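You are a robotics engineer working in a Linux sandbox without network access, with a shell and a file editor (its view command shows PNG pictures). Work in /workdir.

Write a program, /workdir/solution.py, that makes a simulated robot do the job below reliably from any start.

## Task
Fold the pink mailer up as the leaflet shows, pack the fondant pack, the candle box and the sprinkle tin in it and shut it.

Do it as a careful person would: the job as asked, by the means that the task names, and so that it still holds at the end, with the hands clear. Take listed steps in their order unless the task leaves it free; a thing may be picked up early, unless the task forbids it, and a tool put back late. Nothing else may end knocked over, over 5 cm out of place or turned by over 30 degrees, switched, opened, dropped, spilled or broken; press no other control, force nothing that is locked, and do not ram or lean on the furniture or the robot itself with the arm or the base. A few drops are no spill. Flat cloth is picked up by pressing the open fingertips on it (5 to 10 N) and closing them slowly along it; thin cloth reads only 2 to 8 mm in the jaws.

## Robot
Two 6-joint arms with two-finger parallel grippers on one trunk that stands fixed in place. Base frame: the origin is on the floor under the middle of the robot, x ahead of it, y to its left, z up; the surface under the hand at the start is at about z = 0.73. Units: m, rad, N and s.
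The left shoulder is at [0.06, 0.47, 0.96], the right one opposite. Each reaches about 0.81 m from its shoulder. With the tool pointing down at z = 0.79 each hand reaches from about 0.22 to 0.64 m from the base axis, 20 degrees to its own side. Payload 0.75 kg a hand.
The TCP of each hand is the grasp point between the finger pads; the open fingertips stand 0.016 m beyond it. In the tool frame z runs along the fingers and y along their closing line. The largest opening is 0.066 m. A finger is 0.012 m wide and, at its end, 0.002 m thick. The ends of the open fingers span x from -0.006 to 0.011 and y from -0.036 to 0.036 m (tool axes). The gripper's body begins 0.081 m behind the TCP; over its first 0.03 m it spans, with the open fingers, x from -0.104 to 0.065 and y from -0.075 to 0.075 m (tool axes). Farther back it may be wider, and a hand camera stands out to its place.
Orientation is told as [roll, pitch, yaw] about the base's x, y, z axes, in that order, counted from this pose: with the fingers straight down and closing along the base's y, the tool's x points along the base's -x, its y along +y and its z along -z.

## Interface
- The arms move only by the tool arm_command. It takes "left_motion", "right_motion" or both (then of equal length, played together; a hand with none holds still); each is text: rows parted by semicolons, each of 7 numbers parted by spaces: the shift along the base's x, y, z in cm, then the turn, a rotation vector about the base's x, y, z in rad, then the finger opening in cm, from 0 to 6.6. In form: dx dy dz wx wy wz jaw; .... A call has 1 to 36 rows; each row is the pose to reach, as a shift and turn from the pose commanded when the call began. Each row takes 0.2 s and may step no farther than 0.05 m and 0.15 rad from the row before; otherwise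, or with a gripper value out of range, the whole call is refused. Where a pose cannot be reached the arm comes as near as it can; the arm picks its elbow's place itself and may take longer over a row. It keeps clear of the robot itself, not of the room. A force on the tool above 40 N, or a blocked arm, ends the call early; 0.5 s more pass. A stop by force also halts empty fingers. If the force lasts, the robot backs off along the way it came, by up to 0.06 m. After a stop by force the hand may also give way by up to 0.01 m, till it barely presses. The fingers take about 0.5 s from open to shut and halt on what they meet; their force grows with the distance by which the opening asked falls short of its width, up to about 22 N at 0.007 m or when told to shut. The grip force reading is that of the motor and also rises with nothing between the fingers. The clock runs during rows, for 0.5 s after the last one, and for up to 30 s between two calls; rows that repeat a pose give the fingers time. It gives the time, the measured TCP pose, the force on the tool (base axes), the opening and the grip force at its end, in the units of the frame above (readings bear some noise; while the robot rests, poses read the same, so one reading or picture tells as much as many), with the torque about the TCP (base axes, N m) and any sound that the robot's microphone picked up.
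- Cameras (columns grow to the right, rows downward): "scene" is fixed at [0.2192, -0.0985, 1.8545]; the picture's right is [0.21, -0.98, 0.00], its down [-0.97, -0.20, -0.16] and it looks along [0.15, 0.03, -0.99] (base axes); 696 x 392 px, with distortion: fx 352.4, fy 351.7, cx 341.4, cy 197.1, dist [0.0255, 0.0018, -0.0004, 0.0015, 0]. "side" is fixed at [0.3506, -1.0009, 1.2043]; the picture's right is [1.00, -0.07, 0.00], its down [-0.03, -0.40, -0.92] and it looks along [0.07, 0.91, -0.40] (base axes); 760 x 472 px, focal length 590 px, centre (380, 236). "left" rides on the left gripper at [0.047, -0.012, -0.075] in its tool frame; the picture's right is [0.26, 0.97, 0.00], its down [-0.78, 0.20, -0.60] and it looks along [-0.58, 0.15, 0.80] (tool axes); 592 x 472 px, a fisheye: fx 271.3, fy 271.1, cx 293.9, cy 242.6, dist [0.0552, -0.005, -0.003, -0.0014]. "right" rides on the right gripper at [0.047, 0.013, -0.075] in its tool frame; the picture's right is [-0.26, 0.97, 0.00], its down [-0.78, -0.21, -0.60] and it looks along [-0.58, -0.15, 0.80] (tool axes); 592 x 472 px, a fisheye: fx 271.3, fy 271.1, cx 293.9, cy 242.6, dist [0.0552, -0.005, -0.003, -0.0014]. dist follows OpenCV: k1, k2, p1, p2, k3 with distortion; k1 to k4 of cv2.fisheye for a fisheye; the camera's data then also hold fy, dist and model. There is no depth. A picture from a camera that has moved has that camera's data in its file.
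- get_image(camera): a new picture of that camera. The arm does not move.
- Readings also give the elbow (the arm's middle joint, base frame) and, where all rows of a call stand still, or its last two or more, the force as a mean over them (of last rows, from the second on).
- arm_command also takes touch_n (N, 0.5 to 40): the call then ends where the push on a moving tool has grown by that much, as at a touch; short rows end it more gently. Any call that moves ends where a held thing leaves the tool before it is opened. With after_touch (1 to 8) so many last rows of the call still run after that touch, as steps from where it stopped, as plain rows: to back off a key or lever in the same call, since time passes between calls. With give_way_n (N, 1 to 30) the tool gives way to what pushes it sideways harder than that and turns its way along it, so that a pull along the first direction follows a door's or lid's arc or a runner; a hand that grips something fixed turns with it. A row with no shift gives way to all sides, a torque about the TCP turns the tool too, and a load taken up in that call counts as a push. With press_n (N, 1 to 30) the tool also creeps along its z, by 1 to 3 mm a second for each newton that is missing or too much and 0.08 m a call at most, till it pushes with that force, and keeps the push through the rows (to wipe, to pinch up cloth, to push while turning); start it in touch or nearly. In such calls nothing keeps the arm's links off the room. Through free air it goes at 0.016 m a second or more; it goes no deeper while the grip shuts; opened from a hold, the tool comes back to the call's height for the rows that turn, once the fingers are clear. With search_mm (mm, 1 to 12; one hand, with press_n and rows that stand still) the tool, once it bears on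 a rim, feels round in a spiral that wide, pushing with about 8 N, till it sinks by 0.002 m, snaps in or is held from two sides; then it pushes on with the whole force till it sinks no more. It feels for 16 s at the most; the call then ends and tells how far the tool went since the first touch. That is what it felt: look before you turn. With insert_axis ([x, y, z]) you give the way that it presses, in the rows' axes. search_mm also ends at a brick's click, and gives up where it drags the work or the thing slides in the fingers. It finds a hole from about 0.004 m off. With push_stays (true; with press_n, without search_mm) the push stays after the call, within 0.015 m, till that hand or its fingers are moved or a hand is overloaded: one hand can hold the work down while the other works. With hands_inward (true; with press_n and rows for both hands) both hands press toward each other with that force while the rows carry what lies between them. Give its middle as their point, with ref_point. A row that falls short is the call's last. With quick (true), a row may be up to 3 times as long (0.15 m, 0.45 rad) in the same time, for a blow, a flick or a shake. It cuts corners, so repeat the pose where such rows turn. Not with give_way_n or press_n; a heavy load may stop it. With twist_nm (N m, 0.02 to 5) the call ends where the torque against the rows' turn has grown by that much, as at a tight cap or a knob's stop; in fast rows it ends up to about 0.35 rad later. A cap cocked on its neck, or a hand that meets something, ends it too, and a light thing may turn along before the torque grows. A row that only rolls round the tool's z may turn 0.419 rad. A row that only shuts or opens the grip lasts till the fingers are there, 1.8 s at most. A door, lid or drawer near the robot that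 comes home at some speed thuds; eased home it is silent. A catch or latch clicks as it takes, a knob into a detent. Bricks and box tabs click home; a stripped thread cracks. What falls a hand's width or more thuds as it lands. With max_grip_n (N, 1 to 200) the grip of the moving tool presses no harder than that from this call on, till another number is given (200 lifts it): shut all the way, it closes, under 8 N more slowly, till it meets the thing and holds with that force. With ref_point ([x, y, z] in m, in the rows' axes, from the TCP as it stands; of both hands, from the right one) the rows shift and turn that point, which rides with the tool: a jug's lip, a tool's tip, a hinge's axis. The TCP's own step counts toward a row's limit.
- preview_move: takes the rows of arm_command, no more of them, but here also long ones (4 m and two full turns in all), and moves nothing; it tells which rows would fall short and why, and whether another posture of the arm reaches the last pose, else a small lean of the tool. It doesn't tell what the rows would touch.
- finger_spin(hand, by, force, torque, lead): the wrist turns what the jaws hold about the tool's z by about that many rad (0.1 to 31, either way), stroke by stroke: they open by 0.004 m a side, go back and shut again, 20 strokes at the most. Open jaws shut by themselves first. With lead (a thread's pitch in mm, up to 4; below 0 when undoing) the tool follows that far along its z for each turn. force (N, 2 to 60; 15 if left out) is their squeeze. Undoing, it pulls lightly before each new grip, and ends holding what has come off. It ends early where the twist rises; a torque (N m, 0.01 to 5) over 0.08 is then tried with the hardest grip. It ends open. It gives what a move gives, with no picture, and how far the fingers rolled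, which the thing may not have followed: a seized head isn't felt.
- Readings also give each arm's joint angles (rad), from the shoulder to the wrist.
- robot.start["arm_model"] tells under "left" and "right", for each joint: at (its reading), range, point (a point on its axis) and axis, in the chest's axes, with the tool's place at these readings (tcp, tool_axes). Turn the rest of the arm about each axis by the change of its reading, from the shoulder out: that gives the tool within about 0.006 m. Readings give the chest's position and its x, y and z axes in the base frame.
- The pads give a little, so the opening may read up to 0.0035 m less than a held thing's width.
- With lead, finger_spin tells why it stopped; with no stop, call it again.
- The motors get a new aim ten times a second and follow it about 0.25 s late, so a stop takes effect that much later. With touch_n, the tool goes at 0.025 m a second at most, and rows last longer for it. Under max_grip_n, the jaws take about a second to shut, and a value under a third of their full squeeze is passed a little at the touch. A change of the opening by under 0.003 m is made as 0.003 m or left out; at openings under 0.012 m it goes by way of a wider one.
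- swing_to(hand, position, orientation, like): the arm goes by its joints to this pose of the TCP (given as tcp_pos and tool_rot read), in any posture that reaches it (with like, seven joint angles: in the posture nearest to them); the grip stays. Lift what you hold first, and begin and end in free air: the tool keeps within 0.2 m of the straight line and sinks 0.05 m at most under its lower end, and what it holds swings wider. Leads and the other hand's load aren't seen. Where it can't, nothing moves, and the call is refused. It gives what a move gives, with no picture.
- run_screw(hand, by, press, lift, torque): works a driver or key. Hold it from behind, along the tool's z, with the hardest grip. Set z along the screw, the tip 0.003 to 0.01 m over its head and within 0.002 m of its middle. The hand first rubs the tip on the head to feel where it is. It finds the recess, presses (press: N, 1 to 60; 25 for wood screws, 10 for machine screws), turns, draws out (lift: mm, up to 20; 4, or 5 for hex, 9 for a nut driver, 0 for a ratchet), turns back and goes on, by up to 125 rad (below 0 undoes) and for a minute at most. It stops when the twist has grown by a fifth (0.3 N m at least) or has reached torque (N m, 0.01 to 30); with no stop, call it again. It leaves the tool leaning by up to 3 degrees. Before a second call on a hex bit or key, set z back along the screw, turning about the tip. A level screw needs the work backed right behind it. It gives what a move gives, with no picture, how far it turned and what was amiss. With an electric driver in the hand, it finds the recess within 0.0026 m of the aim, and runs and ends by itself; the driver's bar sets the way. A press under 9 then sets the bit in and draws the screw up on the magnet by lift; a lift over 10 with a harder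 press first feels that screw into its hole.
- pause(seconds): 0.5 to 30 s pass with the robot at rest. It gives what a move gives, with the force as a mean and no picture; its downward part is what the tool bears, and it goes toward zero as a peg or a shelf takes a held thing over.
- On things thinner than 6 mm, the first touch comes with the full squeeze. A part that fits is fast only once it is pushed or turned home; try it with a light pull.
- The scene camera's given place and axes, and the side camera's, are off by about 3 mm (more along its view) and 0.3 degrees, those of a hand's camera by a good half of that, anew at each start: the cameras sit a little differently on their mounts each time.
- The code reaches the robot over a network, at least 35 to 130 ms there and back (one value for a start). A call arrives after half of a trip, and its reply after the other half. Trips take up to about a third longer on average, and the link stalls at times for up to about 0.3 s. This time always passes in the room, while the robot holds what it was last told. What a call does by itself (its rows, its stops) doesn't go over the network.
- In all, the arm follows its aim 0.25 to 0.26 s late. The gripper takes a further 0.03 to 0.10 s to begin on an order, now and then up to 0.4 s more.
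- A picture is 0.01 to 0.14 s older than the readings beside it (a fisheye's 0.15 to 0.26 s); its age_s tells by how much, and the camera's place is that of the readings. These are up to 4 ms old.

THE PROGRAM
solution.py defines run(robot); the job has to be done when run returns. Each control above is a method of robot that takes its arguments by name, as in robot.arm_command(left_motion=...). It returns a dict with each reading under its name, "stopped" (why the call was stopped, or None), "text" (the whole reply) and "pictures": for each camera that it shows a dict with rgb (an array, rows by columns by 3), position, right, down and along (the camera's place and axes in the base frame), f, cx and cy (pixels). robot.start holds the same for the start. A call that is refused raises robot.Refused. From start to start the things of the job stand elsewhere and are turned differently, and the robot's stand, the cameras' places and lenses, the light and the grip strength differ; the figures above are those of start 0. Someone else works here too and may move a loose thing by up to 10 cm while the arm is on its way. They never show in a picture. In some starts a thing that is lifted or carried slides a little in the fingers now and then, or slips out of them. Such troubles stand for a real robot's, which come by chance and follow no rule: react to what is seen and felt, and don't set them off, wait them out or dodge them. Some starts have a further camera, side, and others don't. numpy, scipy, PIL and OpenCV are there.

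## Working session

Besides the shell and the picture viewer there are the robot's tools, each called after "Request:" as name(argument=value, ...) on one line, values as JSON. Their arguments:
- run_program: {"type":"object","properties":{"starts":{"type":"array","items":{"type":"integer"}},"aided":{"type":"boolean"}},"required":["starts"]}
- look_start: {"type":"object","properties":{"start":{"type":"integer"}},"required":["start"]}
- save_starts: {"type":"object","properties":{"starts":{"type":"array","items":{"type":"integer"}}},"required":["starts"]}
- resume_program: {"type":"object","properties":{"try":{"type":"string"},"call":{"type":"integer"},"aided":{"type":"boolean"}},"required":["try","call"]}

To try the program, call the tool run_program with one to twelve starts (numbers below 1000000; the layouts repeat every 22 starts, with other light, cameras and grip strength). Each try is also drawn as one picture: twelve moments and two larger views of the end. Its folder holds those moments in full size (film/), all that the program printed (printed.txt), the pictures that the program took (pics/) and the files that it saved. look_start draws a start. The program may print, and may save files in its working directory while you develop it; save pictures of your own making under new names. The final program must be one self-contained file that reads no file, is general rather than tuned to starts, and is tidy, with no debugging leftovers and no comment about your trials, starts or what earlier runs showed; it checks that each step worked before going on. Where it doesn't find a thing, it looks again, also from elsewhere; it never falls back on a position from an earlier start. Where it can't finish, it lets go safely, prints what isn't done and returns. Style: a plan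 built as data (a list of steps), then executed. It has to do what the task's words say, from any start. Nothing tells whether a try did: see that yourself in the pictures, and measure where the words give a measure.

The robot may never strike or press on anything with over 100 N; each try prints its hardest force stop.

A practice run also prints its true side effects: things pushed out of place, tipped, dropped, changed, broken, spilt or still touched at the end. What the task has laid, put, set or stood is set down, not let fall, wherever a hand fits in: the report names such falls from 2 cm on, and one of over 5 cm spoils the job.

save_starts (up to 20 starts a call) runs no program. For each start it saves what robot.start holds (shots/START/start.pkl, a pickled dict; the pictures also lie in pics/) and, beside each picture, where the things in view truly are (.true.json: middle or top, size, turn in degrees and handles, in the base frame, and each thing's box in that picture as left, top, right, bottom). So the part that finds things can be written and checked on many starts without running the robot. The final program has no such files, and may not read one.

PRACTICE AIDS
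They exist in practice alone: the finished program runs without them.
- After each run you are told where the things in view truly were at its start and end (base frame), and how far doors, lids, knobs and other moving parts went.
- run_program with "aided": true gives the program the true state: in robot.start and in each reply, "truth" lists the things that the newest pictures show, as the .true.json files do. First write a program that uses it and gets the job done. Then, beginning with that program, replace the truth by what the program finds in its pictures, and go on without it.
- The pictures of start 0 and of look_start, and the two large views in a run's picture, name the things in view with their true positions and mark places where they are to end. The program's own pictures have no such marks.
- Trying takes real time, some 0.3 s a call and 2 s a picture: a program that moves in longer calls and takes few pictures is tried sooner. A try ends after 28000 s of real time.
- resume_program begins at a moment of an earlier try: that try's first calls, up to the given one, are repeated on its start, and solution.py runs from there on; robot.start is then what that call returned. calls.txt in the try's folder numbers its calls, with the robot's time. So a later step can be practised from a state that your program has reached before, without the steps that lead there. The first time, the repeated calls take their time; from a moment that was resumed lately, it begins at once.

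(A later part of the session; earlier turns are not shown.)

```bash
cd /workdir && cat src/p4.py src/dev.py e.py build.sh last.sh
```

```text
# ---------------------------------------------------------------- the job

SIDES = {'left': 1, 'right': -1}
ENDS = {'back': 1, 'front': -1}
EAR_STROKES = {         # the hand's azimuth, tilt and roll, the tip's height and its gap to the ear, at 0, 60 and 148 degrees
    'back': ((11, 0, -11), (52, 55, 62), (225, 212, 176), (0.02, 0.022, 0.027), (0.007, 0.003, 0.004)),
    'front': ((8, 8, 0), (40, 40, 42), (25, 10, -5), (0.015, 0.022, 0.028), (0.007, 0.003, 0.004))}
PARKED = {'left': pose(vec(0.27, 0.22, 0.93), W, -U, OPEN), 'right': pose(vec(0.27, -0.5, 0.93), W, -U, OPEN)}


def moved(p, by):
    return p._replace(tip=p.tip + by)


def ramp(x, *knots):
    """Linear interpolation through (x, value) knots."""
    return np.interp(x, *zip(*knots))


class Job:
    """The steps of the job. Their poses are in the mailer's frame."""

    def __init__(self, robot):
        self.rig = Rig(robot)
        self.tracker = self.rig.tracker

    @property
    def place(self):
        return self.tracker.x[[0, 1, 3]]

    def placed(self, p, place=None):
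        x, y, yaw = self.place if place is None else place
        rot = turn(W, yaw)
        return Pose(vec(x, y, TABLE) + rot @ p.tip, rot @ p.rot, p.jaw, rot @ p.push)

    def local(self, p):
        x = self.tracker.x
        rot = turn(W, -x[3])
        return Pose(rot @ (p.tip - vec(x[0], x[1], TABLE)), rot @ p.rot, p.jaw, rot @ p.push)

    def spot(self, panel, u, v, w=0.0, folds=None):
        """Where a point of the flat blank is with the creases as they are, or as given."""
        x = self.tracker.x.copy()
        x[:6] = 0, 0, HALF, 0, 0, 0
        for name, degrees in (folds or {}).items():
            x[BLANK.index[name]] = degrees * DEG
        rots, shifts, _ = BLANK.place(x)
        k = BLANK.names.index(panel)
        return rots[k] @ vec(u, v, w) + shifts[k]

    def go(self, hand, *poses, **options):
        return self.rig.move(hand, [self.placed(p) for p in poses], **options)

    def travel(self, hand, *poses):
        for p in poses:
            self.rig.travel(hand, self.placed(p))

    def shift(self, hand, by, **options):
        """Lets off any push and moves by so much."""
        p = self.local(self.rig.goal(hand))._replace(push=ZERO)
        self.go(hand, p, p._replace(tip=p.tip + by), **options)

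    def park(self, hand):
        self.rig.travel(hand, PARKED[hand])

    def wait(self, seconds):
        self.rig.call('pause', seconds=seconds)

    def look(self, *cameras):
        return self.tracker.update(*(self.rig.view(camera) for camera in cameras))

    # ------------------------------------------------------------ basic moves

    def hold(self, hand, u, v, wrist, eye, jaw=0.05, force=18):
        """Pins the blank to the table under the fingertips."""
        def at(w, push=ZERO):
            return pose(vec(u, v, w), wrist, eye, jaw, push)

        touch = 2 * HALF + 0.005 * math.sqrt(1 - wrist[2] ** 2)
        self.travel(hand, at(0.1))
        self.look(hand)
        self.go(hand, at(0.02), free=True, stay=1)
        self.go(hand, at(touch), at(touch, -force * W), pace=0.008, stay=1)
        self.tracker.loosen(0.002, 0.7)

    def hold_left_wall(self, u, v):
        towards = turn(W, 15 * DEG - self.place[2] / 2) @ V
        self.hold('left', u, v, lean(towards, 41), towards)

    def hold_floor(self):
        self.hold('left', -0.02, -0.005, lean(-V - 0.4 * U, 14), U, 0.046)

    def let_go(self, hand):
        self.shift(hand, 0.1 * W)

    def raise_edge(self, hand, panel, u, v, aside, at, push, to):
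        """Raises a panel by pushing one fingertip against its edge, towards the crease, and rising with it.

        The finger comes down by aside from the edge. at(point, degrees) is its pose, push(degrees) its force.
        """
        def step(degrees, share=1.0, lift=0.0):
            edge = self.spot(panel, u, v, -HALF, {panel: degrees})
            inward = unit(np.cross(np.cross(hinge - edge, axis), -axis))
            p = at(edge, degrees)
            force = share * push(degrees) * inward + lift * np.cross(inward, axis)
            return self.tag(p._replace(tip=p.tip + depth * p.rot[:, 2], push=force), **{panel: degrees})

        _, hinge, axis, _ = BLANK.panels[panel]
        now = max(self.tracker.angle(panel), 0)
        depth = np.clip(self.spot(panel, u, v, -HALF)[2], 0, 0.007)
        met = step(now, 0)
        start, beside = moved(met, aside), moved(met, -0.003 * unit(step(now).push * (1, 1, 0)))
        self.travel(hand, moved(start, 0.07 * W))
        self.look(hand)
        self.go(hand, moved(start, (0.012 + depth) * W), free=True, stay=2)
        self.look(hand)
        if depth < 0.007:
            self.go(hand, start, start._replace(push=-7 * W), pace=0.004, stay=2)
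            self.tracker.touch(self.rig.arms[hand], TIP + (at(ZERO, now).tip @ -met.rot), TABLE)
        self.go(hand, moved(start, 0.006 * W), moved(beside, 0.006 * W), pace=0.004, stay=1, free=True)
        self.rig.trim(hand)
        self.go(hand, beside._replace(push=-3 * W * (depth < 0.007)), pace=0.002, stay=2)
        self.go(hand, step(now, 0.5, -1), pace=0.002, stay=1)
        self.go(hand, step(now), stay=2)
        self.go(hand, *(step(now + 5 * k, 1, k) for k in (1, 2, 3)), pace=0.0015)
        self.go(hand, *(step(d, 1, 3) for d in np.linspace(now + 20, to, 6)), pace=0.003)
        self.tracker.expect(panel, to - 5, 20)
        self.tracker.loosen(0.004, 1.5)
        self.look(hand)
        self.wait(6)
        return step

    def drag(self, place, grip, force=6):
        """Drags the blank under the right hand's fingertips to a place (x, y, yaw)."""
        self.hold('right', *grip, 0.03, 4)
        held, start = self.local(self.rig.goal('right')), self.place
        path = [self.placed(held, start + f * (place - start)) for f in np.linspace(0, 1, 9)]
        ways = np.gradient([p.tip for p in path], axis=0)
        self.rig.move('right', [p._replace(push=p.push + 3 * unit(way)) for p, way in zip(path, ways)], pace=0.008, stay=1,
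                      press_n=force, insert_axis=[0, 0, -1])
        self.tracker.x[[0, 1, 3]] = place
        self.let_go('right')
        self.rig.anchor('right')
        self.tracker.search(self.rig.view('scene'))
        self.look('scene', 'right')

    def carry(self, place):
        """Slides the box to a place (x, y, yaw) by its front wall."""
        def path(grip):
            return [self.placed(moved(grip, 0.003 * W), start + f * (place - start)) for f in np.linspace(0, 1, 13)]

        def roll(grip):
            q = chain.posture(path(grip)[0].tip - path(grip)[0].rot @ TIP, path(grip)[0].rot)
            rolls = []
            for p in path(grip) if q is not None else ():
                q = chain.inverse(p.tip - p.rot @ TIP, p.rot, q)
                rolls.append(abs(q[5]))
            return max(rolls, default=np.inf)

        start, chain = self.place, self.rig.arms['right'].chain
        grip = min((pose(self.spot('front', -0.107, 0.025), lean(-U, 5), eye) for eye in (V, -V)), key=roll)
        self.travel('right', moved(grip, 0.06 * W)._replace(jaw=0.03))
        self.look('right')
        self.go('right', grip._replace(jaw=0.03), stay=1, free=True)
        self.go('right', grip, stay=2)
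        self.rig.move('right', path(grip), pace=0.015, stay=2)
        self.tracker.x[[0, 1, 3]] = place
        self.tracker.loosen(0.006, 4, ['front'], 2)
        self.go('right', grip, grip._replace(jaw=0.03), stay=2)
        self.shift('right', 0.08 * W, stay=1)
        self.look('right', 'scene')

    # ------------------------------------------------------------ front and back wall

    def lift_back_wall(self):
        """Lifts the wall by the top edge of its ear, from the gap between the ear and the wing."""
        def at(point, degrees):
            tilt, jaw = ramp(degrees, (25, 10), (65, -8)), ramp(degrees, (25, OPEN), (65, 0.045))
            return pose(point, lean(outward, tilt), np.cross(outward, W), jaw, finger=outward)

        outward = turn(W, -8 * DEG) @ U
        self.hold_left_wall(-0.048, 0.125)
        for _ in range(4):
            step = self.raise_edge('right', 'back', 0.1295, 0.103, vec(0.006, 0.013, 0), at, lambda d: ramp(d, (15, 15), (45, 10), (75, 6)), 62)
            self.go('right', step(50, 0.8, 2), step(40, 0.6, 1), step(33, 0.3), pace=0.004)
            self.shift('right', vec(0.002, 0.004, 0.03), pace=0.01)
            self.tracker.expect('back', 0.42 * self.tracker.angle('back'), 12)
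            self.tracker.loosen(0.003, 1.5, ('lid', 'left wing', 'left back ear'), 4)
            self.shift('right', vec(-0.01, -0.06, 0.06), stay=2)
            self.look('right', 'left', 'scene')
            if self.tracker.angle('back') > 19:
                break
        self.let_go('left')

    def crease_back_wall(self, to):
        """Folds the wall, by its lid, far enough over that it springs back to upright."""
        def at(degrees, clear=0.0):
            folds = {'back': degrees, 'lid': 0, 'tuck': 0}
            if degrees <= 105:
                point = self.spot('tuck', 0.314, 0.02, 0, folds) + vec(0.011 + clear, 0, -0.02)
            else:
                point = self.spot('tuck', ramp(degrees, (108, 0.294), (128, 0.19), (140, 0.16)), 0.02, -0.005 - clear, folds)
            wrist = unit(lean(-U - V, ramp(degrees, (35, 27), (80, 0))) + ramp(degrees, (95, 0), (125, 0.35), (160, 0)) * U)
            return self.tag(pose(point, wrist, -U, 0, (clear == 0) * ramp(degrees, (120, 0), (140, -3)) * W), back=degrees)

        self.hold_left_wall(-0.01, 0.205)
        now = self.tracker.angle('back') + 0.7 * self.tracker.angle('lid')
        first = at(now, 0.02)
        self.travel('right', first._replace(tip=vec(0.05, -0.2, first.tip[2] + 0.06)), moved(first, 0.05 * W))
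        self.go('right', first, *(at(d) for d in np.linspace(now, to, 20)), pace=0.02)
        self.wait(8)
        self.go('right', *(at(d, 0.015) for d in np.linspace(to, 80, 12)), pace=0.03)
        self.tracker.expect('back', 0.58 * to, 6)
        self.tracker.loosen(0.003, 1.5, ('lid', 'tuck'), 5)
        self.shift('right', 0.05 * W)
        self.let_go('left')

    def lift_front_wall(self):
        def at(point, degrees):
            return pose(point, lean(-U, ramp(degrees, (20, 7), (80, 12))), V, ramp(degrees, (25, OPEN), (70, 0.02)), finger=-U)

        self.hold_left_wall(-0.005, 0.14)
        for _ in range(4):
            step = self.raise_edge('right', 'front', -0.132, 0.075, -0.007 * U, at, lambda d: ramp(d, (15, 13), (45, 9), (75, 6)), 80)
            self.go('right', step(65, 0.8, 2), step(55, 0.6, 1), step(44, 0.3), pace=0.004)
            self.shift('right', vec(-0.002, 0, 0.03), pace=0.01)
            self.tracker.expect('front', 0.55 * self.tracker.angle('front'), 12)
            self.tracker.loosen(0.003, 1.5)
            self.shift('right', vec(0.01, -0.06, 0.03), stay=2)
            self.look('right', 'left', 'scene')
            if self.tracker.angle('front') > 35:
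                break
        self.let_go('left')

    def crease_front_wall(self, to):
        def at(degrees, clear=0.0):
            if degrees <= 100:
                point = self.spot('front', -0.132, 0.035, 0, {'front': degrees}) + vec(-0.008 - clear, 0, -0.013)
            else:
                point = self.spot('front', -0.119, 0.035, -0.004 - clear, {'front': degrees})
            push = (clear == 0) * ramp(degrees, (120, 0), (140, -3)) * W
            return self.tag(pose(point, lean(-U, ramp(degrees, (60, 3), (130, 26))), -V, 0, push), front=degrees)

        self.hold_left_wall(-0.01, 0.205)
        now = self.tracker.angle('front')
        first = at(now, 0.008)
        self.travel('right', first._replace(tip=first.tip * (1, 1, 0) + 0.12 * W))
        self.look('right')
        self.go('right', first, *(at(d) for d in np.linspace(now, to, 11)), pace=0.012)
        self.wait(8)
        self.go('right', *(at(d, 0.008) for d in np.linspace(to, 80, 6)), pace=0.012)
        self.tracker.expect('front', 0.58 * to, 6)
        self.tracker.loosen(0.003, 1.5)
        self.shift('right', 0.07 * W)
        self.let_go('left')

    # ------------------------------------------------------------ ears and side walls

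    def crease_ear(self, side, end, to):
        """Pushes an ear round, far enough that it springs back to square."""
        def at(degrees, clear=0.0):
            azimuth, tilt, roll, height, gap = (np.interp(degrees, (0, 60, 148), row) for row in EAR_STROKES[end])
            out = turn(W, -s * t * azimuth * DEG) @ (s * V)
            folds = {ear: degrees, end: wall + (clear == 0) * ramp(degrees, (0, 0), (25, 5), (70, 2), (148, -14))}
            point, beyond = (self.spot(ear, t * (0.059 + height), s * 0.135, w, folds) for w in (-HALF - gap - clear, 1))
            eye = turn(lean(out, tilt), -s * roll * DEG) @ np.cross(out, s * W)
            return self.tag(pose(point, lean(out, tilt), eye, 0, (clear == 0) * 2.5 * unit(beyond - point)), **folds)

        s, t, ear, wall = SIDES[side], ENDS[end], '%s %s ear' % (side, end), self.tracker.angle(end)
        now = self.tracker.angle(ear)
        start = at(now, 0.012)
        self.travel('right', moved(start, -0.05 * start.rot[:, 2]))
        self.look('right')
        self.go('right', at(now, 0.012), *(at(d) for d in np.linspace(now, to, 12)), pace=0.01)
        self.wait(8)
        wall -= 12
        self.go('right', *(at(d, 0.006) for d in np.linspace(to, 70, 6)), pace=0.012)
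        self.tracker.expect(ear, 0.57 * to, 10)
        self.tracker.expect(end, wall, 6)
        self.tracker.loosen(0.003, 1.5, ('lid', side + ' wing'), 3)
        self.shift('right', -0.06 * at(70).rot[:, 2], stay=2)
        self.look('right', 'left')

    def lift_inner_wall(self, side):
        def at(point, degrees):
            return pose(point, lean(out, ramp(degrees, (20, 7), (80, 15))), U, ramp(degrees, (25, OPEN), (70, 0.02)), finger=out)

        out, inner = SIDES[side] * V, side + ' inner'
        step = self.raise_edge('right', inner, -0.005, 0.2445 * out[1], 0.007 * out, at, lambda d: ramp(d, (15, 10), (45, 7), (75, 5)), 80)
        self.go('right', step(65, 0.8, 2), step(55, 0.6, 1), step(44, 0.3), pace=0.004)
        self.shift('right', 0.002 * out + 0.03 * W, pace=0.01)
        self.tracker.expect(inner, 25, 12)
        self.tracker.loosen(0.003, 1.5, (side + ' top', side + ' outer'), 8)
        self.shift('right', 0.03 * out + 0.03 * W, stay=2)
        self.look('right', 'left', 'scene')

    def crease_inner_wall(self, side):
        """Lays the inner wall flat on the outer one."""
        def at(degrees, clear=0.0):
            folds = {side + ' outer': 0, side + ' top': 0.2 * degrees, inner: 0.8 * degrees}
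            if degrees <= 100:
                point = self.spot(inner, -0.015, 0.2445 * out[1], 0, folds) + (0.008 + clear) * out - 0.013 * W
            else:
                point = self.spot(inner, -0.015, 0.228 * out[1], -0.004 - clear, folds)
            return self.tag(pose(point, lean(out - 0.3 * U, ramp(degrees, (60, 15), (150, 35))), U), **folds)

        out, inner = SIDES[side] * V, side + ' inner'
        now = sum(self.tracker.angle(side + panel) for panel in (' outer', ' top', ' inner'))
        first = at(now, 0.008)
        self.travel('right', moved(first, 0.06 * W))
        self.go('right', first, *(at(d) for d in np.linspace(now, 180, 11)), at(180)._replace(push=-5 * W), pace=0.012)
        self.wait(8)
        self.go('right', *(at(d, 0.008) for d in np.linspace(180, 80, 6)), pace=0.012)
        self.tracker.expect(inner, 85, 12)
        self.tracker.expect(side + ' top', 20, 12)
        self.tracker.loosen(0.003, 1.5, [side + ' outer'], 3)
        self.shift('right', 0.04 * out + 0.04 * W, stay=2)
        self.look('right', 'left', 'scene')

    def lift_outer_wall(self, side):
        def at(point, degrees):
            return pose(point + 0.002 * out, lean(out - 0.3 * U, ramp(degrees, (20, 28), (80, 35))), U)

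        out, outer = SIDES[side] * V, side + ' outer'
        step = self.raise_edge('right', outer, -0.015, 0.1745 * out[1], 0.009 * out, at, lambda d: ramp(d, (15, 11), (45, 8), (75, 4)), 92)
        self.go('right', step(75, 0.8, 2), step(62, 0.6, 1), step(50, 0.3), pace=0.004)
        self.shift('right', 0.012 * out + 0.02 * W, pace=0.01)
        self.tracker.expect(outer, 50, 10)
        self.tracker.loosen(0.003, 1.5, (side + ' top', side + ' inner'), 8)
        self.shift('right', 0.03 * out + 0.04 * W, stay=2)
        self.look('right', 'left', 'scene')

    def roll_wall_over(self, side):
        """Takes the ridge between the fingers, sets it upright and squeezes the inner wall down beside the outer."""
        def at(degrees, depth, tilt, jaw, clear=0.0, push=0.0):
            ridge = self.spot(outer, -0.01, 0.173 * out[1], -HALF, {outer: degrees})
            return self.tag(pose(ridge - depth * W + clear * out, lean(out, tilt), U, jaw, -push * out, out), **{outer: degrees})

        out, outer = SIDES[side] * V, side + ' outer'
        now = self.tracker.angle(outer)
        self.travel('right', at(now, -0.06, 28, 0.05, 0.004))
        self.look('right')
        self.go('right', at(now, 0.014, 28, 0.05, 0.004), pace=0.01, stay=1)
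        self.go('right', *(at(d, ramp(d, (now, 0.014), (91, 0.028)), 25, 0.05, push=2) for d in np.linspace(now + 5, 91, 5)), pace=0.005)
        self.probe()
        self.go('right', at(91, 0.05, 20, 0.04, push=1), pace=0.005, stay=1)
        self.probe()
        self.let_go('left')
        self.go('right', at(90, 0.052, 0, 0.028), pace=0.005, stay=1)
        self.probe()
        pinch = pose(vec(-0.01, 0.09 * out[1], 0.028), W, U)
        self.go('right', pinch._replace(jaw=0.02), pinch, stay=3)
        self.probe()
        self.go('right', pinch._replace(push=-10 * W), stay=3)
        self.probe()
        self.go('right', pinch, pinch._replace(jaw=0.03), stay=3)
        self.probe()
        self.shift('right', 0.08 * W, stay=1)

    def probe(self):
        pass

    def tag(self, p, **folds):
        return p


# ---------------------------------------------------------------- dev harness
import pickle, os, traceback
np.set_printoptions(precision=1, suppress=True, linewidth=200)
LOG = open('log.txt', 'w')
def log(*a): print(*a, file=LOG, flush=True)
TRUE = {'front': 'front wall', 'back': 'back wall', 'lid': 'lid', 'tuck': 'tuck flap'}
for _s in HANDS: TRUE.update({_s + ' front ear': _s + ' front ear', _s + ' back ear': _s + ' back ear', _s + ' wing': _s + ' lid wing', _s + ' outer': _s + ' outer wall', _s + ' top': _s + ' wall top', _s + ' inner': _s + ' inner wall'})
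def short(n): return ''.join(w[0] for w in n.split()) if ' ' in n else n
class DevRig(Rig):
    n = 0; verbose = True
    def call(s, control, **a):
        r = Rig.call(s, control, **a); s.n += 1; s.time = r.get('time_s') or getattr(s, 'time', 0)
        if control == 'get_image':
            for t in r.get('truth', []): s.T[t['name'].replace('pink mailer ', '')] = t; s.fresh.add(t['name'].replace('pink mailer ', ''))
        for l in r.get('text', '').split('\n'):
            if 'ound' in l and 'none' not in l.lower(): log('   SOUND', l)
        return r
    def trim(s, hand, *a):
        e = lambda: (s.where(hand).tip - s.goal(hand).tip) * 1000
        e0 = e(); n = s.n; Rig.trim(s, hand, *a)
        if s.verbose: log('      trim', e0, s.n - n, e())
    def view(s, camera):
        v = Rig.view(s, camera); arm = s.arms.get(camera); s.nv = getattr(s, 'nv', 0) + 1
        s.saved.append(dict(n=s.n, camera=camera, picture=v.picture, arm=arm and dict(q=arm.q, tcp=arm.tcp, rot=arm.rot, gap=arm.gap), x=s.tracker.x.copy(), cov=s.tracker.cov.copy(), T=dict(s.T)))
        return v
class Dev(Job):
    first_to = 65; watch = ()
    def __init__(s, robot, state=None):
        st = dict(robot.start)
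        if state:
            S = pickle.load(open('/workdir/runs/' + state, 'rb')); robot.start['arm_model'] = S['model']; robot.start.setdefault('chest position', S['chest'])
            for k, v in S['read'].items(): robot.start.setdefault(k, v)
        Job.__init__(s, robot); r = s.rig; r.__class__ = DevRig; r.T = {}; r.fresh = set(); r.saved = []; s.start = robot.start
        if state:
            s.tracker.x[:], s.tracker.cov = S['x'], S['cov']; r.n = S['n']; r.T = S['T']; s.__dict__.update(S['job'])
            for h in HANDS: r.arms[h].__dict__.update(S['arms'][h]); r.arms[h].order = Pose(*r.arms[h].order)
    def mark(s, name):
        r = s.rig
        pickle.dump(dict(model=s.start['arm_model'], chest=s.start['chest position'], read={k: v for k, v in s.start.items() if k.startswith(('left_', 'right_'))}, x=s.tracker.x, cov=s.tracker.cov, n=r.n, T=r.T,
                         job={k: v for k, v in s.__dict__.items() if k not in ('rig', 'tracker', 'start')},
                         arms={h: {k: tuple(v) if k == 'order' else v for k, v in a.__dict__.items() if k not in ('tracker', 'chain')} for h, a in r.arms.items()}), open('s%d.pkl' % r.n, 'wb'))
        log('== MARK', name, 'call', r.n, 't=%.0f' % getattr(r, 'time', 0))
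    def truth(s, pics=('side',), adopt=False, tag=''):
        r = s.rig; r.fresh = set()
        for c in pics: r.call('get_image', camera=c)
        m = r.T.get('pink mailer')
        if not m: return
        ang = {n: r.T[t]['now'] for n, t in TRUE.items() if t in r.fresh}
        log('   TRUE' + tag, '(%.3f %.3f %d)' % (*m['centre'][:2], m['yaw'] + 90), 'tilt %d' % m['tilt'] if m['tilt'] else '', ' '.join('%s=%.0f' % (short(n), d) for n, d in ang.items() if abs(d) > 5))
        if adopt:
            for n, d in ang.items(): s.tracker.expect(n, d, 1.0)
    def look(s, *cameras):
        s.rig.fresh = set(); shown, ok = Job.look(s, *cameras); r = s.rig; m = r.T.get('pink mailer'); x = s.tracker.x; e = ''
        if m:
            d = np.r_[(x[:2] - m['centre'][:2]) * 1000, x[3] / DEG - m['yaw'] - 90]
            e = (str(d) if abs(d).max() > 9 else '') + ' ' + ' '.join('%s %.0f/%.0f' % (short(n), s.tracker.angle(n), r.T[t]['now']) for n, t in TRUE.items() if t in r.fresh and (abs(s.tracker.angle(n) - r.T[t]['now']) > 4 or n in s.watch))
        if e.strip() or ok.sum() < .6 * shown.sum() or ok.sum() < 30: log('   look', '+'.join(cameras), '%d/%d' % (ok.sum(), shown.sum()), e)
        return shown, ok
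    def go(s, hand, *poses, **o):
        t = Job.go(s, hand, *poses, **o)
        if s.rig.verbose and (np.any(poses[-1].push) or o.get('pace', 1) < .015): s.show(hand)
        return t
    def show(s, hand):
        w, g = s.local(s.rig.where(hand)), s.local(s.rig.goal(hand)); a = s.rig.arms[hand]
        log('   ', hand[0], (w.tip * 1000).round(0), 'err', (w.tip - g.tip) * 1000, 'F', (turn(W, -s.tracker.x[3]) @ a.force).round(0), 'gap %.0f' % (a.gap * 1000))
    def wait(s, t):
        Job.wait(s, t); s.truth(tag='@wait')
    def probe(s): s.truth(('side', 'right'), tag='@probe'); s.show('right')
    def begin(s):
        for h in ('right', 'left'): s.rig.anchor(h)
        for h in HANDS: s.park(h)
        hv = [s.rig.view(h) for h in HANDS]
        for v in hv: s.tracker.calibrate(v)
        v = s.rig.view('scene'); q = s.tracker.search(v); s.tracker.update(v); s.tracker.update(*hv)
def run(robot):
    j = Dev(robot, STATE)
    try: script(j)
    except Failed as e: log('FAILED', e, traceback.format_exc().split('\n')[-6:-2:2])
    except Exception: log(traceback.format_exc()[-900:])
    finally: pickle.dump(j.rig.saved, open('views.pkl', 'wb'))
STATE = '036_start4/s87.pkl'
def script(j):
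    j.rig.verbose = False
    j.crease_back_wall(141); j.park('right'); j.look('scene', 'right', 'left'); j.truth()
    j.drag(vec(.41, -.27, 0), (-.02, 0, lean(-U, 10), U)); j.truth()
    j.lift_front_wall(); j.truth()
    j.crease_front_wall(146); j.look('scene', 'right', 'left'); j.truth(); j.mark('front creased')
    j.carry(vec(.405, -.27, 10 * DEG)); j.hold_left_wall(-.005, .14); j.mark('held')
    for end in ('back', 'front'):
        j.crease_ear('right', end, 150); j.truth(('side', 'scene'), adopt=True); j.mark(end + ' ear')
    if j.tracker.angle('right front ear') < 60: return
    j.let_go('left'); j.park('left'); j.carry(vec(.405, -.27, 37 * DEG)); j.hold_left_wall(-.005, .14)
    j.lift_inner_wall('right'); j.truth()
    j.crease_inner_wall('right'); j.truth(adopt=True); j.mark('inner creased')
    j.lift_outer_wall('right'); j.truth(adopt=True); j.mark('outer lifted')
    j.roll_wall_over('right'); j.truth(); j.mark('rolled')
cd /workdir; cat src/p1.py src/p2.py src/p3.py src/p4.py src/dev.py e.py > solution.py; python3 -m py_compile solution.py
d=$(ls -d /workdir/runs/* | sort -V | tail -1); cat $d/log.txt $d/printed.txt
```

```bash
cd /workdir && sh last.sh | tail -30; ls runs/040_start4 runs/040_start4/pics | tail -60; cat mont.py
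```

```text
== MARK front ear call 220 t=405
   look right 117/120  front 70/70 back 58/58
   look right+scene 437/535  front 70/84 back 60/61
   look left 139/185  front 70/84 back 60/61
   look right 94/110  front 70/84
   look right 73/115  front 70/84
   look right 68/155  ro 0/19 rt -1/17 ri 84/35
   TRUE@wait (0.395 -0.279 36)  rfe=93 rbe=89 ro=19 rt=17 ri=35
   look right+left+scene 569/707  front 71/84 back 60/61 rt -3/5 ri 23/17
   TRUE (0.395 -0.279 36)  front=84 back=61 ro=6 rt=5 ri=17
   TRUE@wait (0.395 -0.279 36)  front=84 rfe=93 rbe=89 rt=26 ri=154
   look right+left+scene 588/713  front 71/84 back 60/61
   TRUE (0.395 -0.279 36)  front=84 back=61 rt=12 ri=92
== MARK inner creased call 269 t=509
   look right 136/142  front 84/84
   look right 85/98  front 84/84
   look right 109/117  front 84/84 rfe 94/99 rbe 88/92
   TRUE@wait (0.395 -0.279 36) tilt 2 front=84 rfe=104 rbe=93 ro=92 rt=12 ri=93
   look right+left+scene 656/699  front 84/84
   TRUE (0.395 -0.279 36)  front=84 rfe=93 rbe=90 ro=52 rt=12 ri=93
== MARK outer lifted call 292 t=549
   TRUE@probe (0.395 -0.280 36)  front=84 rfe=93 rbe=91 ro=91 rt=12 ri=94
    r [ -9. -72.  65.] err [ 1.1 -1.7  1. ] F [ 9. -7. -4.] gap 50
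   TRUE@probe (0.395 -0.280 36)  front=84 rfe=93 rbe=90 ro=90 rt=19 ri=116
    r [ -8. -76.  43.] err [ 1.7 -2.2  5.1] F [-0. -2.  8.] gap 40
   TRUE@probe (0.401 -0.277 37)  front=84 back=66 rfe=93 rbe=89 ro=90 rt=26 ri=115
    r [ -1. -80.  46.] err [ 8.9  0.1 16.4] F [ 1.  1. 18.] gap 34
   TRUE@probe (0.405 -0.279 38)  front=84 back=66 rfe=93 rbe=89 ro=90 rt=28 ri=114
    r [  2. -84.  46.] err [12.5  5.5 17.9] F [-10.  10.  28.] gap 34
FAILED the right arm stopped short (stopped in row 6 (right hand): the force on the tool passed its limit at 40 N (the readings are from after the stop); the commanded pose is now the measured one) ['    return self.rig.move(hand, [self.placed(p) for p in poses], **options)', '  File "solution.py", line 630, in move']
276_right.json
276_right.png
278_right.json
278_right.png
288_right.json
288_right.png
290_side.json
290_side.png
295_right.json
295_right.png
296_left.json
296_left.png
297_scene.json
297_scene.png
298_side.json
298_side.png
302_side.json
302_side.png
305_right.json
305_right.png
306_left.json
306_left.png
307_scene.json
307_scene.png
308_side.json
308_side.png
310_right.json
310_right.png
312_right.json
312_right.png
322_right.json
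322_right.png
325_side.json
325_side.png
329_right.json
329_right.png
330_left.json
330_left.png
331_scene.json
331_scene.png
332_side.json
332_side.png
334_right.json
334_right.png
337_side.json
337_side.png
338_right.json
338_right.png
340_side.json
340_side.png
341_right.json
341_right.png
344_side.json
344_side.png
345_right.json
345_right.png
347_side.json
347_side.png
348_right.json
348_right.png
import sys,glob,cv2,numpy as np
# usage: mont.py pattern cols scale [x0 y0 x1 y1] [run]  (env R=run dir, I=python slice)
import os
d=os.environ.get('R') or sorted(glob.glob('/workdir/runs/*'),key=lambda x:int(os.path.basename(x).split('_')[0]))[-1]
f=sorted(sum([glob.glob(d+'/pics/*%s.png'%p) for p in sys.argv[1].split(',')],[]),key=lambda x:int(os.path.basename(x).split('_')[0]))
f=[x for x in f if not os.path.basename(x).startswith('000')]
if os.environ.get('I'): f=eval('f[%s]'%os.environ['I']) if ':' in os.environ['I'] else [f[i] for i in eval(os.environ['I']+',')]
cols=int(sys.argv[2]); sc=float(sys.argv[3]); ims=[]
for x in f:
    i=cv2.imread(x); hand=x.endswith('left.png') or x.endswith('right.png')
    if hand: i=cv2.rotate(i,cv2.ROTATE_180)
    elif len(sys.argv)>7: a=[int(k) for k in sys.argv[4:8]]; i=i[a[1]:a[3],a[0]:a[2]]
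    i=cv2.resize((255*(i/255.)**0.75).astype(np.uint8),None,fx=sc,fy=sc,interpolation=cv2.INTER_AREA if sc<1 else cv2.INTER_CUBIC)
    if ims and i.shape!=ims[0].shape:
        H,W=ims[0].shape[:2]; k=min(H/i.shape[0],W/i.shape[1]); i=cv2.resize(i,None,fx=k,fy=k,interpolation=cv2.INTER_AREA)[:H,:W]; o=ims[0]*0; o[:i.shape[0],:i.shape[1]]=i; i=o
    cv2.putText(i,os.path.basename(x)[:-4],(3,14),0,0.5,(0,255,255),1); ims.append(i)
while len(ims)%cols: ims.append(ims[0]*0)
o=np.vstack([np.hstack(ims[k:k+cols]) for k in range(0,len(ims),cols)]); cv2.imwrite('/workdir/v/a.png',o); print(d,o.shape)
```

```bash
cd /workdir && cat chk.py c1.py; cat off.py; ls shots/4 shots/4/pics; cat shots/4/pics/*scene.true.json | head -c 5000
```

```text
"""design checker: ideal execution with clearance checks.  from chk import *; j=Check(cx,cy,a); j.step(); j.report()"""
import pickle,types,sys
from scipy.spatial import cKDTree
for f in ('p1','p2','p3','p4'): exec(compile(open('/workdir/src/%s.py'%f).read(),f,'exec'))
np.set_printoptions(precision=2,suppress=True,linewidth=200)
def _box(x,y,z,d=0.008):
    g=[np.linspace(a,b,max(2,int(abs(b-a)/d)+1)) for a,b in (x,y,z)]; P=np.stack(np.meshgrid(*g,indexing='ij'),-1); m=np.ones(P.shape[:3],bool); m[1:-1,1:-1,1:-1]=0; return P[m]
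PARTS={'rail':_box((-.03,.03),(-.075,.075),(-.111,-.081)),'d405':_box((-.104,-.03),(-.025,.025),(-.13,-.081)),'eye':_box((.03,.065),(-.03,.03),(-.10,-.062)),'wrist':_box((-.03,.03),(-.04,.04),(-.22,-.111))}
def cloud(gap):
    P=[];L=[]
    for s in (1,-1):
        for d in np.arange(0,0.098,0.004):
            e=min(d,.06); t=.002+e*.38
            q=[(x,s*(gap/2+y),.016-d) for x in np.linspace(-.001-min(d*.14+max(0,d-.04)*.5,.025),.0085+e*.31,3+int(d/.008)) for y in (0,t)]; P+=q; L+=['tip' if d<.025 else 'finger']*len(q)
    for k,v in PARTS.items(): P+=list(v); L+=[k]*len(v)
    return np.array(P),np.array(L)
CL={}
TAGS={}
class Stub:
    def __init__(s): s.start=pickle.load(open('/workdir/shots/0/start.pkl','rb'))
class CRig(Rig):
    def call(s,*a,**k): return {'text':'','stopped':None}
    def where(s,h): return s.goal(h)
    def move(s,hand,goals,pace=0.04,stay=0,free=False,**o):
        arm=s.arms[hand]; last=s.goal(hand); f=sys._getframe()
        while f.f_code.co_name in ('move','go','travel','shift','<lambda>','let_go','park'): f=f.f_back
        key='%s:%d %s'%(f.f_code.co_name,f.f_lineno,hand[0]); x=s.tracker.x; self_x=x.copy()
        for g in goals:
            sh,an=apart(last,g); n=math.ceil(max(sh/.015,an/.2,.5)); x0=x.copy(); tag=TAGS.get(id(g.tip),(None,{}))[1]
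            for k,p in enumerate(between(last,g,n)):
                for nm,d in tag.items(): i=BLANK.index[nm]; x[i]=x0[i]+(d*DEG-x0[i])*(k+1)/n
                q0=arm.aim; arm.next_order(p); arm.q=arm.aim; arm.gap=arm.jaw; s.job.check(key,hand,p,tag,abs(arm.aim-q0).max())
            last=g
        return ''
class Check(Job):
    def __init__(s,cx,cy,a,**ang):
        s.rig=CRig(Stub()); s.rig.job=s; s.tracker=s.rig.tracker; s.tracker.x[[0,1,3]]=cx,cy,a*DEG; s.bad={}; s.set(**ang)
        for h,arm in s.rig.arms.items(): p=PARKED[h]; arm.q=arm.aim=arm.chain.posture(p.tip-p.rot@TIP,p.rot)
    def set(s,**ang):
        for k,d in ang.items(): s.tracker.expect(k.replace('_',' '),d,1)
    def tag(s,p,**folds): p=p._replace(tip=p.tip.copy()); TAGS[id(p.tip)]=(p,{k.replace('_',' '):v for k,v in folds.items()}); return p
    def placed(s,p,place=None):
        q=Job.placed(s,p,place)
        if id(p.tip) in TAGS: TAGS[id(q.tip)]=(q,TAGS[id(p.tip)][1])
        return q
    def look(s,*c): return np.ones(17)*50,np.ones(17)*50
    def pts(s,h):
        arm=s.rig.arms[h]; k=round(arm.jaw*200)
        if k not in CL: CL[k]=cloud(k/200)
        p,R,J,_=arm.chain.joints(arm.aim); return CL[k][0]@R.T+p,CL[k][1],np.linspace(J[2],J[4],14),J
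    def check(s,key,h,p,tag,dq):
        b=s.bad.setdefault(key,{}); at=(' @%d'%list(tag.values())[0]) if tag else ''
        def note(k,v):
            if v<b.get(k,(9e9,))[0]: b[k]=(v,at)
        arm=s.rig.arms[h]; q=arm.aim; P,L,F,J=s.pts(h); r=np.linalg.norm(J[4]-J[1]); e=np.linalg.norm(s.rig.goal(h).tip-p.tip)
        if r>.595 or e>1e-3: note('REACH',-(r+e)*1000)
        m=np.minimum(q-arm.chain.limits[:,0],arm.chain.limits[:,1]-q)
        if m.min()<.1: note('LIMIT%d'%m.argmin(),m.min()/DEG)
        if q[4]<.25: note('q5',q[4]/DEG)
        d=np.linalg.norm(np.maximum(np.c_[P[:,0]-.18,np.abs(P[:,2]-.803)-.03],0),axis=1)
        if d.min()<.012: note('plate-'+L[d.argmin()],d.min()*1000)
        body=(L!='tip')&(L!='finger'); d=P[body,2].min()-TABLE
        if d<.012: note('table',d*1000)
        P2,L2,F2,_=s.pts(other(h)); T=cKDTree(P); d,i=T.query(P2,distance_upper_bound=.02)
        if d.min()<.015: note('hands %s-%s'%(L[i[d.argmin()]],L2[d.argmin()]),d.min()*1000)
        d=min(T.query(F2)[0].min(),cKDTree(P2).query(F)[0].min())-.035
        if d<.015: note('forearm',d*1000)
        rots,shifts,_=BLANK.place(s.tracker.x); PP=np.vstack([P,F]); LL=np.r_[L,['forearm']*len(F)]; pad=(LL=='forearm')*.035
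        for nm,pl,R,t in zip(BLANK.names,BLANK.planes,rots,shifts):
            d=(((PP-t)@R)@pl[:,:3].T-pl[:,3]).max(1)-pad; flat=abs(R[2,2])>.99 and t[2]<.74
            d[(LL=='tip')&(flat or any(nm==k or k in nm or (k=='back' and nm in('lid','tuck')) or k[:5] in('left ','right') and k.split()[1] in('inner','outer') and nm.split()[-1] in('inner','outer','top') for k in tag))]=1
            if d.min()<.006: note('%s/%s'%(nm,LL[d.argmin()]),d.min()*1000)
    def report(s):
        for k,b in s.bad.items():
            if b: print(' ',k,'; '.join('%s %.0f%s'%(n,v,at) for n,(v,at) in b.items()))
        s.bad={}
from chk import *
for c,side in (((.405,-.27,0),'right'),((.315,-.115,203),'left')):
    j=Check(*c,back=76,lid=10,front=76); print(c)
    j.set(**{side+'_'+k:v for k,v in dict(back_ear=85,front_ear=85,top=12,inner=92).items()})
    try:
        if side=='right': j.hold_left_wall(0,.14)
        else:
            j.set(right_outer=90,right_top=90,right_inner=90,right_back_ear=90,right_front_ear=90); j.hold_floor()
        j.lift_outer_wall(side); j.roll_wall_over(side)
    except Failed as e: print(e)
    j.report()
"""offline helpers"""
import pickle,json,glob,time,sys,types
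exec(open('/workdir/src/p1.py').read()); exec(open('/workdir/src/p2.py').read())
np.set_printoptions(precision=1,suppress=True,linewidth=200)
def armof(o,h,model):
    a=types.SimpleNamespace(chain=Chain(model[h],vec(0,0,.96)),tcp=np.array(o[h+'_tcp_pos']),rot=Rotation.from_euler('xyz',o[h+'_tool_rot']).as_matrix()@DOWN)
    a.q=a.chain.inverse(a.tcp,a.rot,np.array(o[h+'_joint angles'])[Chain.JOINTS],1e-3,2); return a
def draw(t,v,k=2,x=None):
    px,n,j,own=t.outline(v,t.x if x is None else x); im=(255*(v.rgb[:,:,::-1]/255.)**.75).astype(np.uint8); im[v.hidden>0]//=2
    im=cv2.resize(im,None,fx=k,fy=k,interpolation=cv2.INTER_CUBIC)
    for p in px: cv2.circle(im,tuple(np.round((p+.5)*k-.5).astype(int)),1,(0,255,0),-1)
    return cv2.rotate(im,cv2.ROTATE_180) if v.chain else im
shots/4:
pics
start.pkl

shots/4/pics:
000_left.json
000_left.png
000_left.true.json
000_right.json
000_right.png
000_right.true.json
000_scene.json
000_scene.png
000_scene.true.json
000_side.json
000_side.png
000_side.true.json
{"time_s": 0.0, "things": [{"name": "pink mailer", "centre": [0.371, -0.265, 0.731], "size": [0.186, 0.118, 0.003], "yaw": -89.0, "tilt": 0, "foot_top_z": [0.73, 0.733], "box": [344, 162, 409, 231]}, {"name": "fondant pack", "centre": [0.588, 0.151, 0.746], "size": [0.075, 0.046, 0.017], "yaw": 8.0, "tilt": 0, "foot_top_z": [0.738, 0.755], "box": [219, 289, 253, 315]}, {"name": "pink mailer inside", "top": [0.375, -0.265, 0.733], "size": [0.142, 0.091], "yaw": -89.0}, {"name": "candle box", "centre": [0.568, 0.239, 0.746], "size": [0.085, 0.045, 0.017], "yaw": 17.0, "tilt": 0, "foot_top_z": [0.738, 0.755], "box": [208, 327, 246, 351]}, {"name": "sprinkle tin", "centre": [0.609, 0.063, 0.746], "size": [0.05, 0.05, 0.017], "yaw": 13.0, "tilt": 0, "foot_top_z": [0.738, 0.755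], "box": [235, 257, 255, 277]}, {"name": "pink mailer back wall", "centre": [0.467, -0.263, 0.731], "moves": "turns", "axis": [0.02, -1.0, 0.0], "pivot": [0.43, -0.264, 0.731], "now": 0.0, "shut_open": [90.0, 0.0], "box": [320, 150, 360, 214]}, {"name": "pink mailer left outer wall", "centre": [0.369, -0.135, 0.731], "moves": "turns", "axis": [1.0, 0.02, 0.0], "pivot": [0.369, -0.172, 0.731], "now": -0.0, "shut_open": [90.0, 0.0], "box": [333, 215, 385, 257]}, {"name": "pink mailer left back ear", "centre": [0.463, -0.147, 0.731], "handles": [[0.459, -0.126, 0.731]], "moves": "turns", "axis": [1.0, 0.02, 0.0], "pivot": [0.466, -0.173, 0.731], "now": 0.0, "shut_open": [90.0, 0.0], "box": [317, 204, 344, 231]}, {"name": "pink mailer left wall top", "centre": [0.368, -0.095, 0.731], "moves": "turns", "axis": [1.0, 0.02, 0.0], "pivot": [0.368, -0.099, 0.731], "now": 0.0, "shut_open": [90.0, 0.0], "box": [334, 240, 374, 258]}, {"name": "pink mailer front wall", "centre": [0.276, -0.267, 0.731], "moves": "turns", "axis": [-0.02, 1.0, 0.0], "pivot": [0.312, -0.266, 0.731], "now": -0.0, "shut_open": [90.0, 0.0], "box": [385, 171, 433, 241]}, {"name": "pink mailer left front ear", "centre": [0.275, -0.151, 0.731], "handles": [[0.278, -0.13, 0.731]], "moves": "turns", "axis": [1.0, 0.02, 0.0], "pivot": [0.273, -0.177, 0.731], "now": -0.0, "shut_open": [90.0, 0.0], "box": [379, 231, 410, 257]}, {"name": "pink mailer left inner wall", "centre": [0.367, -0.056, 0.731], "handles": [[0.367, -0.028, 0.731]], "moves": "turns", "axis": [1.0, 0.02, 0.0], "pivot": [0.368, -0.092, 0.731], "now": 0.0, "shut_open": [90.0, 0.0], "box": [324, 242, 373, 283]}, {"name": "pink mailer lid", "centre": [0.561, -0.261, 0.731], "moves": "turns", "axis": [0.02, -1.0, 0.0], "pivot": [0.503, -0.262, 0.731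], "now": 0.0, "shut_open": [90.0, 0.0], "box": [283, 135, 344, 201]}, {"name": "pink mailer left lid wing", "centre": [0.558, -0.152, 0.731], "handles": [[0.569, -0.123, 0.732]], "moves": "turns", "axis": [1.0, 0.02, 0.0], "pivot": [0.557, -0.179, 0.731], "now": 0.0, "shut_open": [90.0, 0.0], "box": [283, 187, 320, 216]}, {"name": "pink mailer right back ear", "centre": [0.468, -0.379, 0.731], "handles": [[0.464, -0.4, 0.731]], "moves": "turns", "axis": [-1.0, -0.02, 0.0], "pivot": [0.469, -0.353, 0.731], "now": 0.0, "shut_open": [90.0, 0.0]}, {"name": "pink mailer right outer wall", "centre": [0.374, -0.395, 0.731], "moves": "turns", "axis": [-1.0, -0.02, 0.0], "pivot": [0.373, -0.358, 0.731], "now": 0.0, "shut_open": [90.0, 0.0], "box": [389, 148, 415, 170]}]}
```

```bash
cd /workdir && I=-8: python3 mont.py right 2 1.2 >/dev/null; I=-4: python3 mont.py right 2 1.3
```

```text
/workdir/runs/040_start4 (1228, 1540, 3)
```

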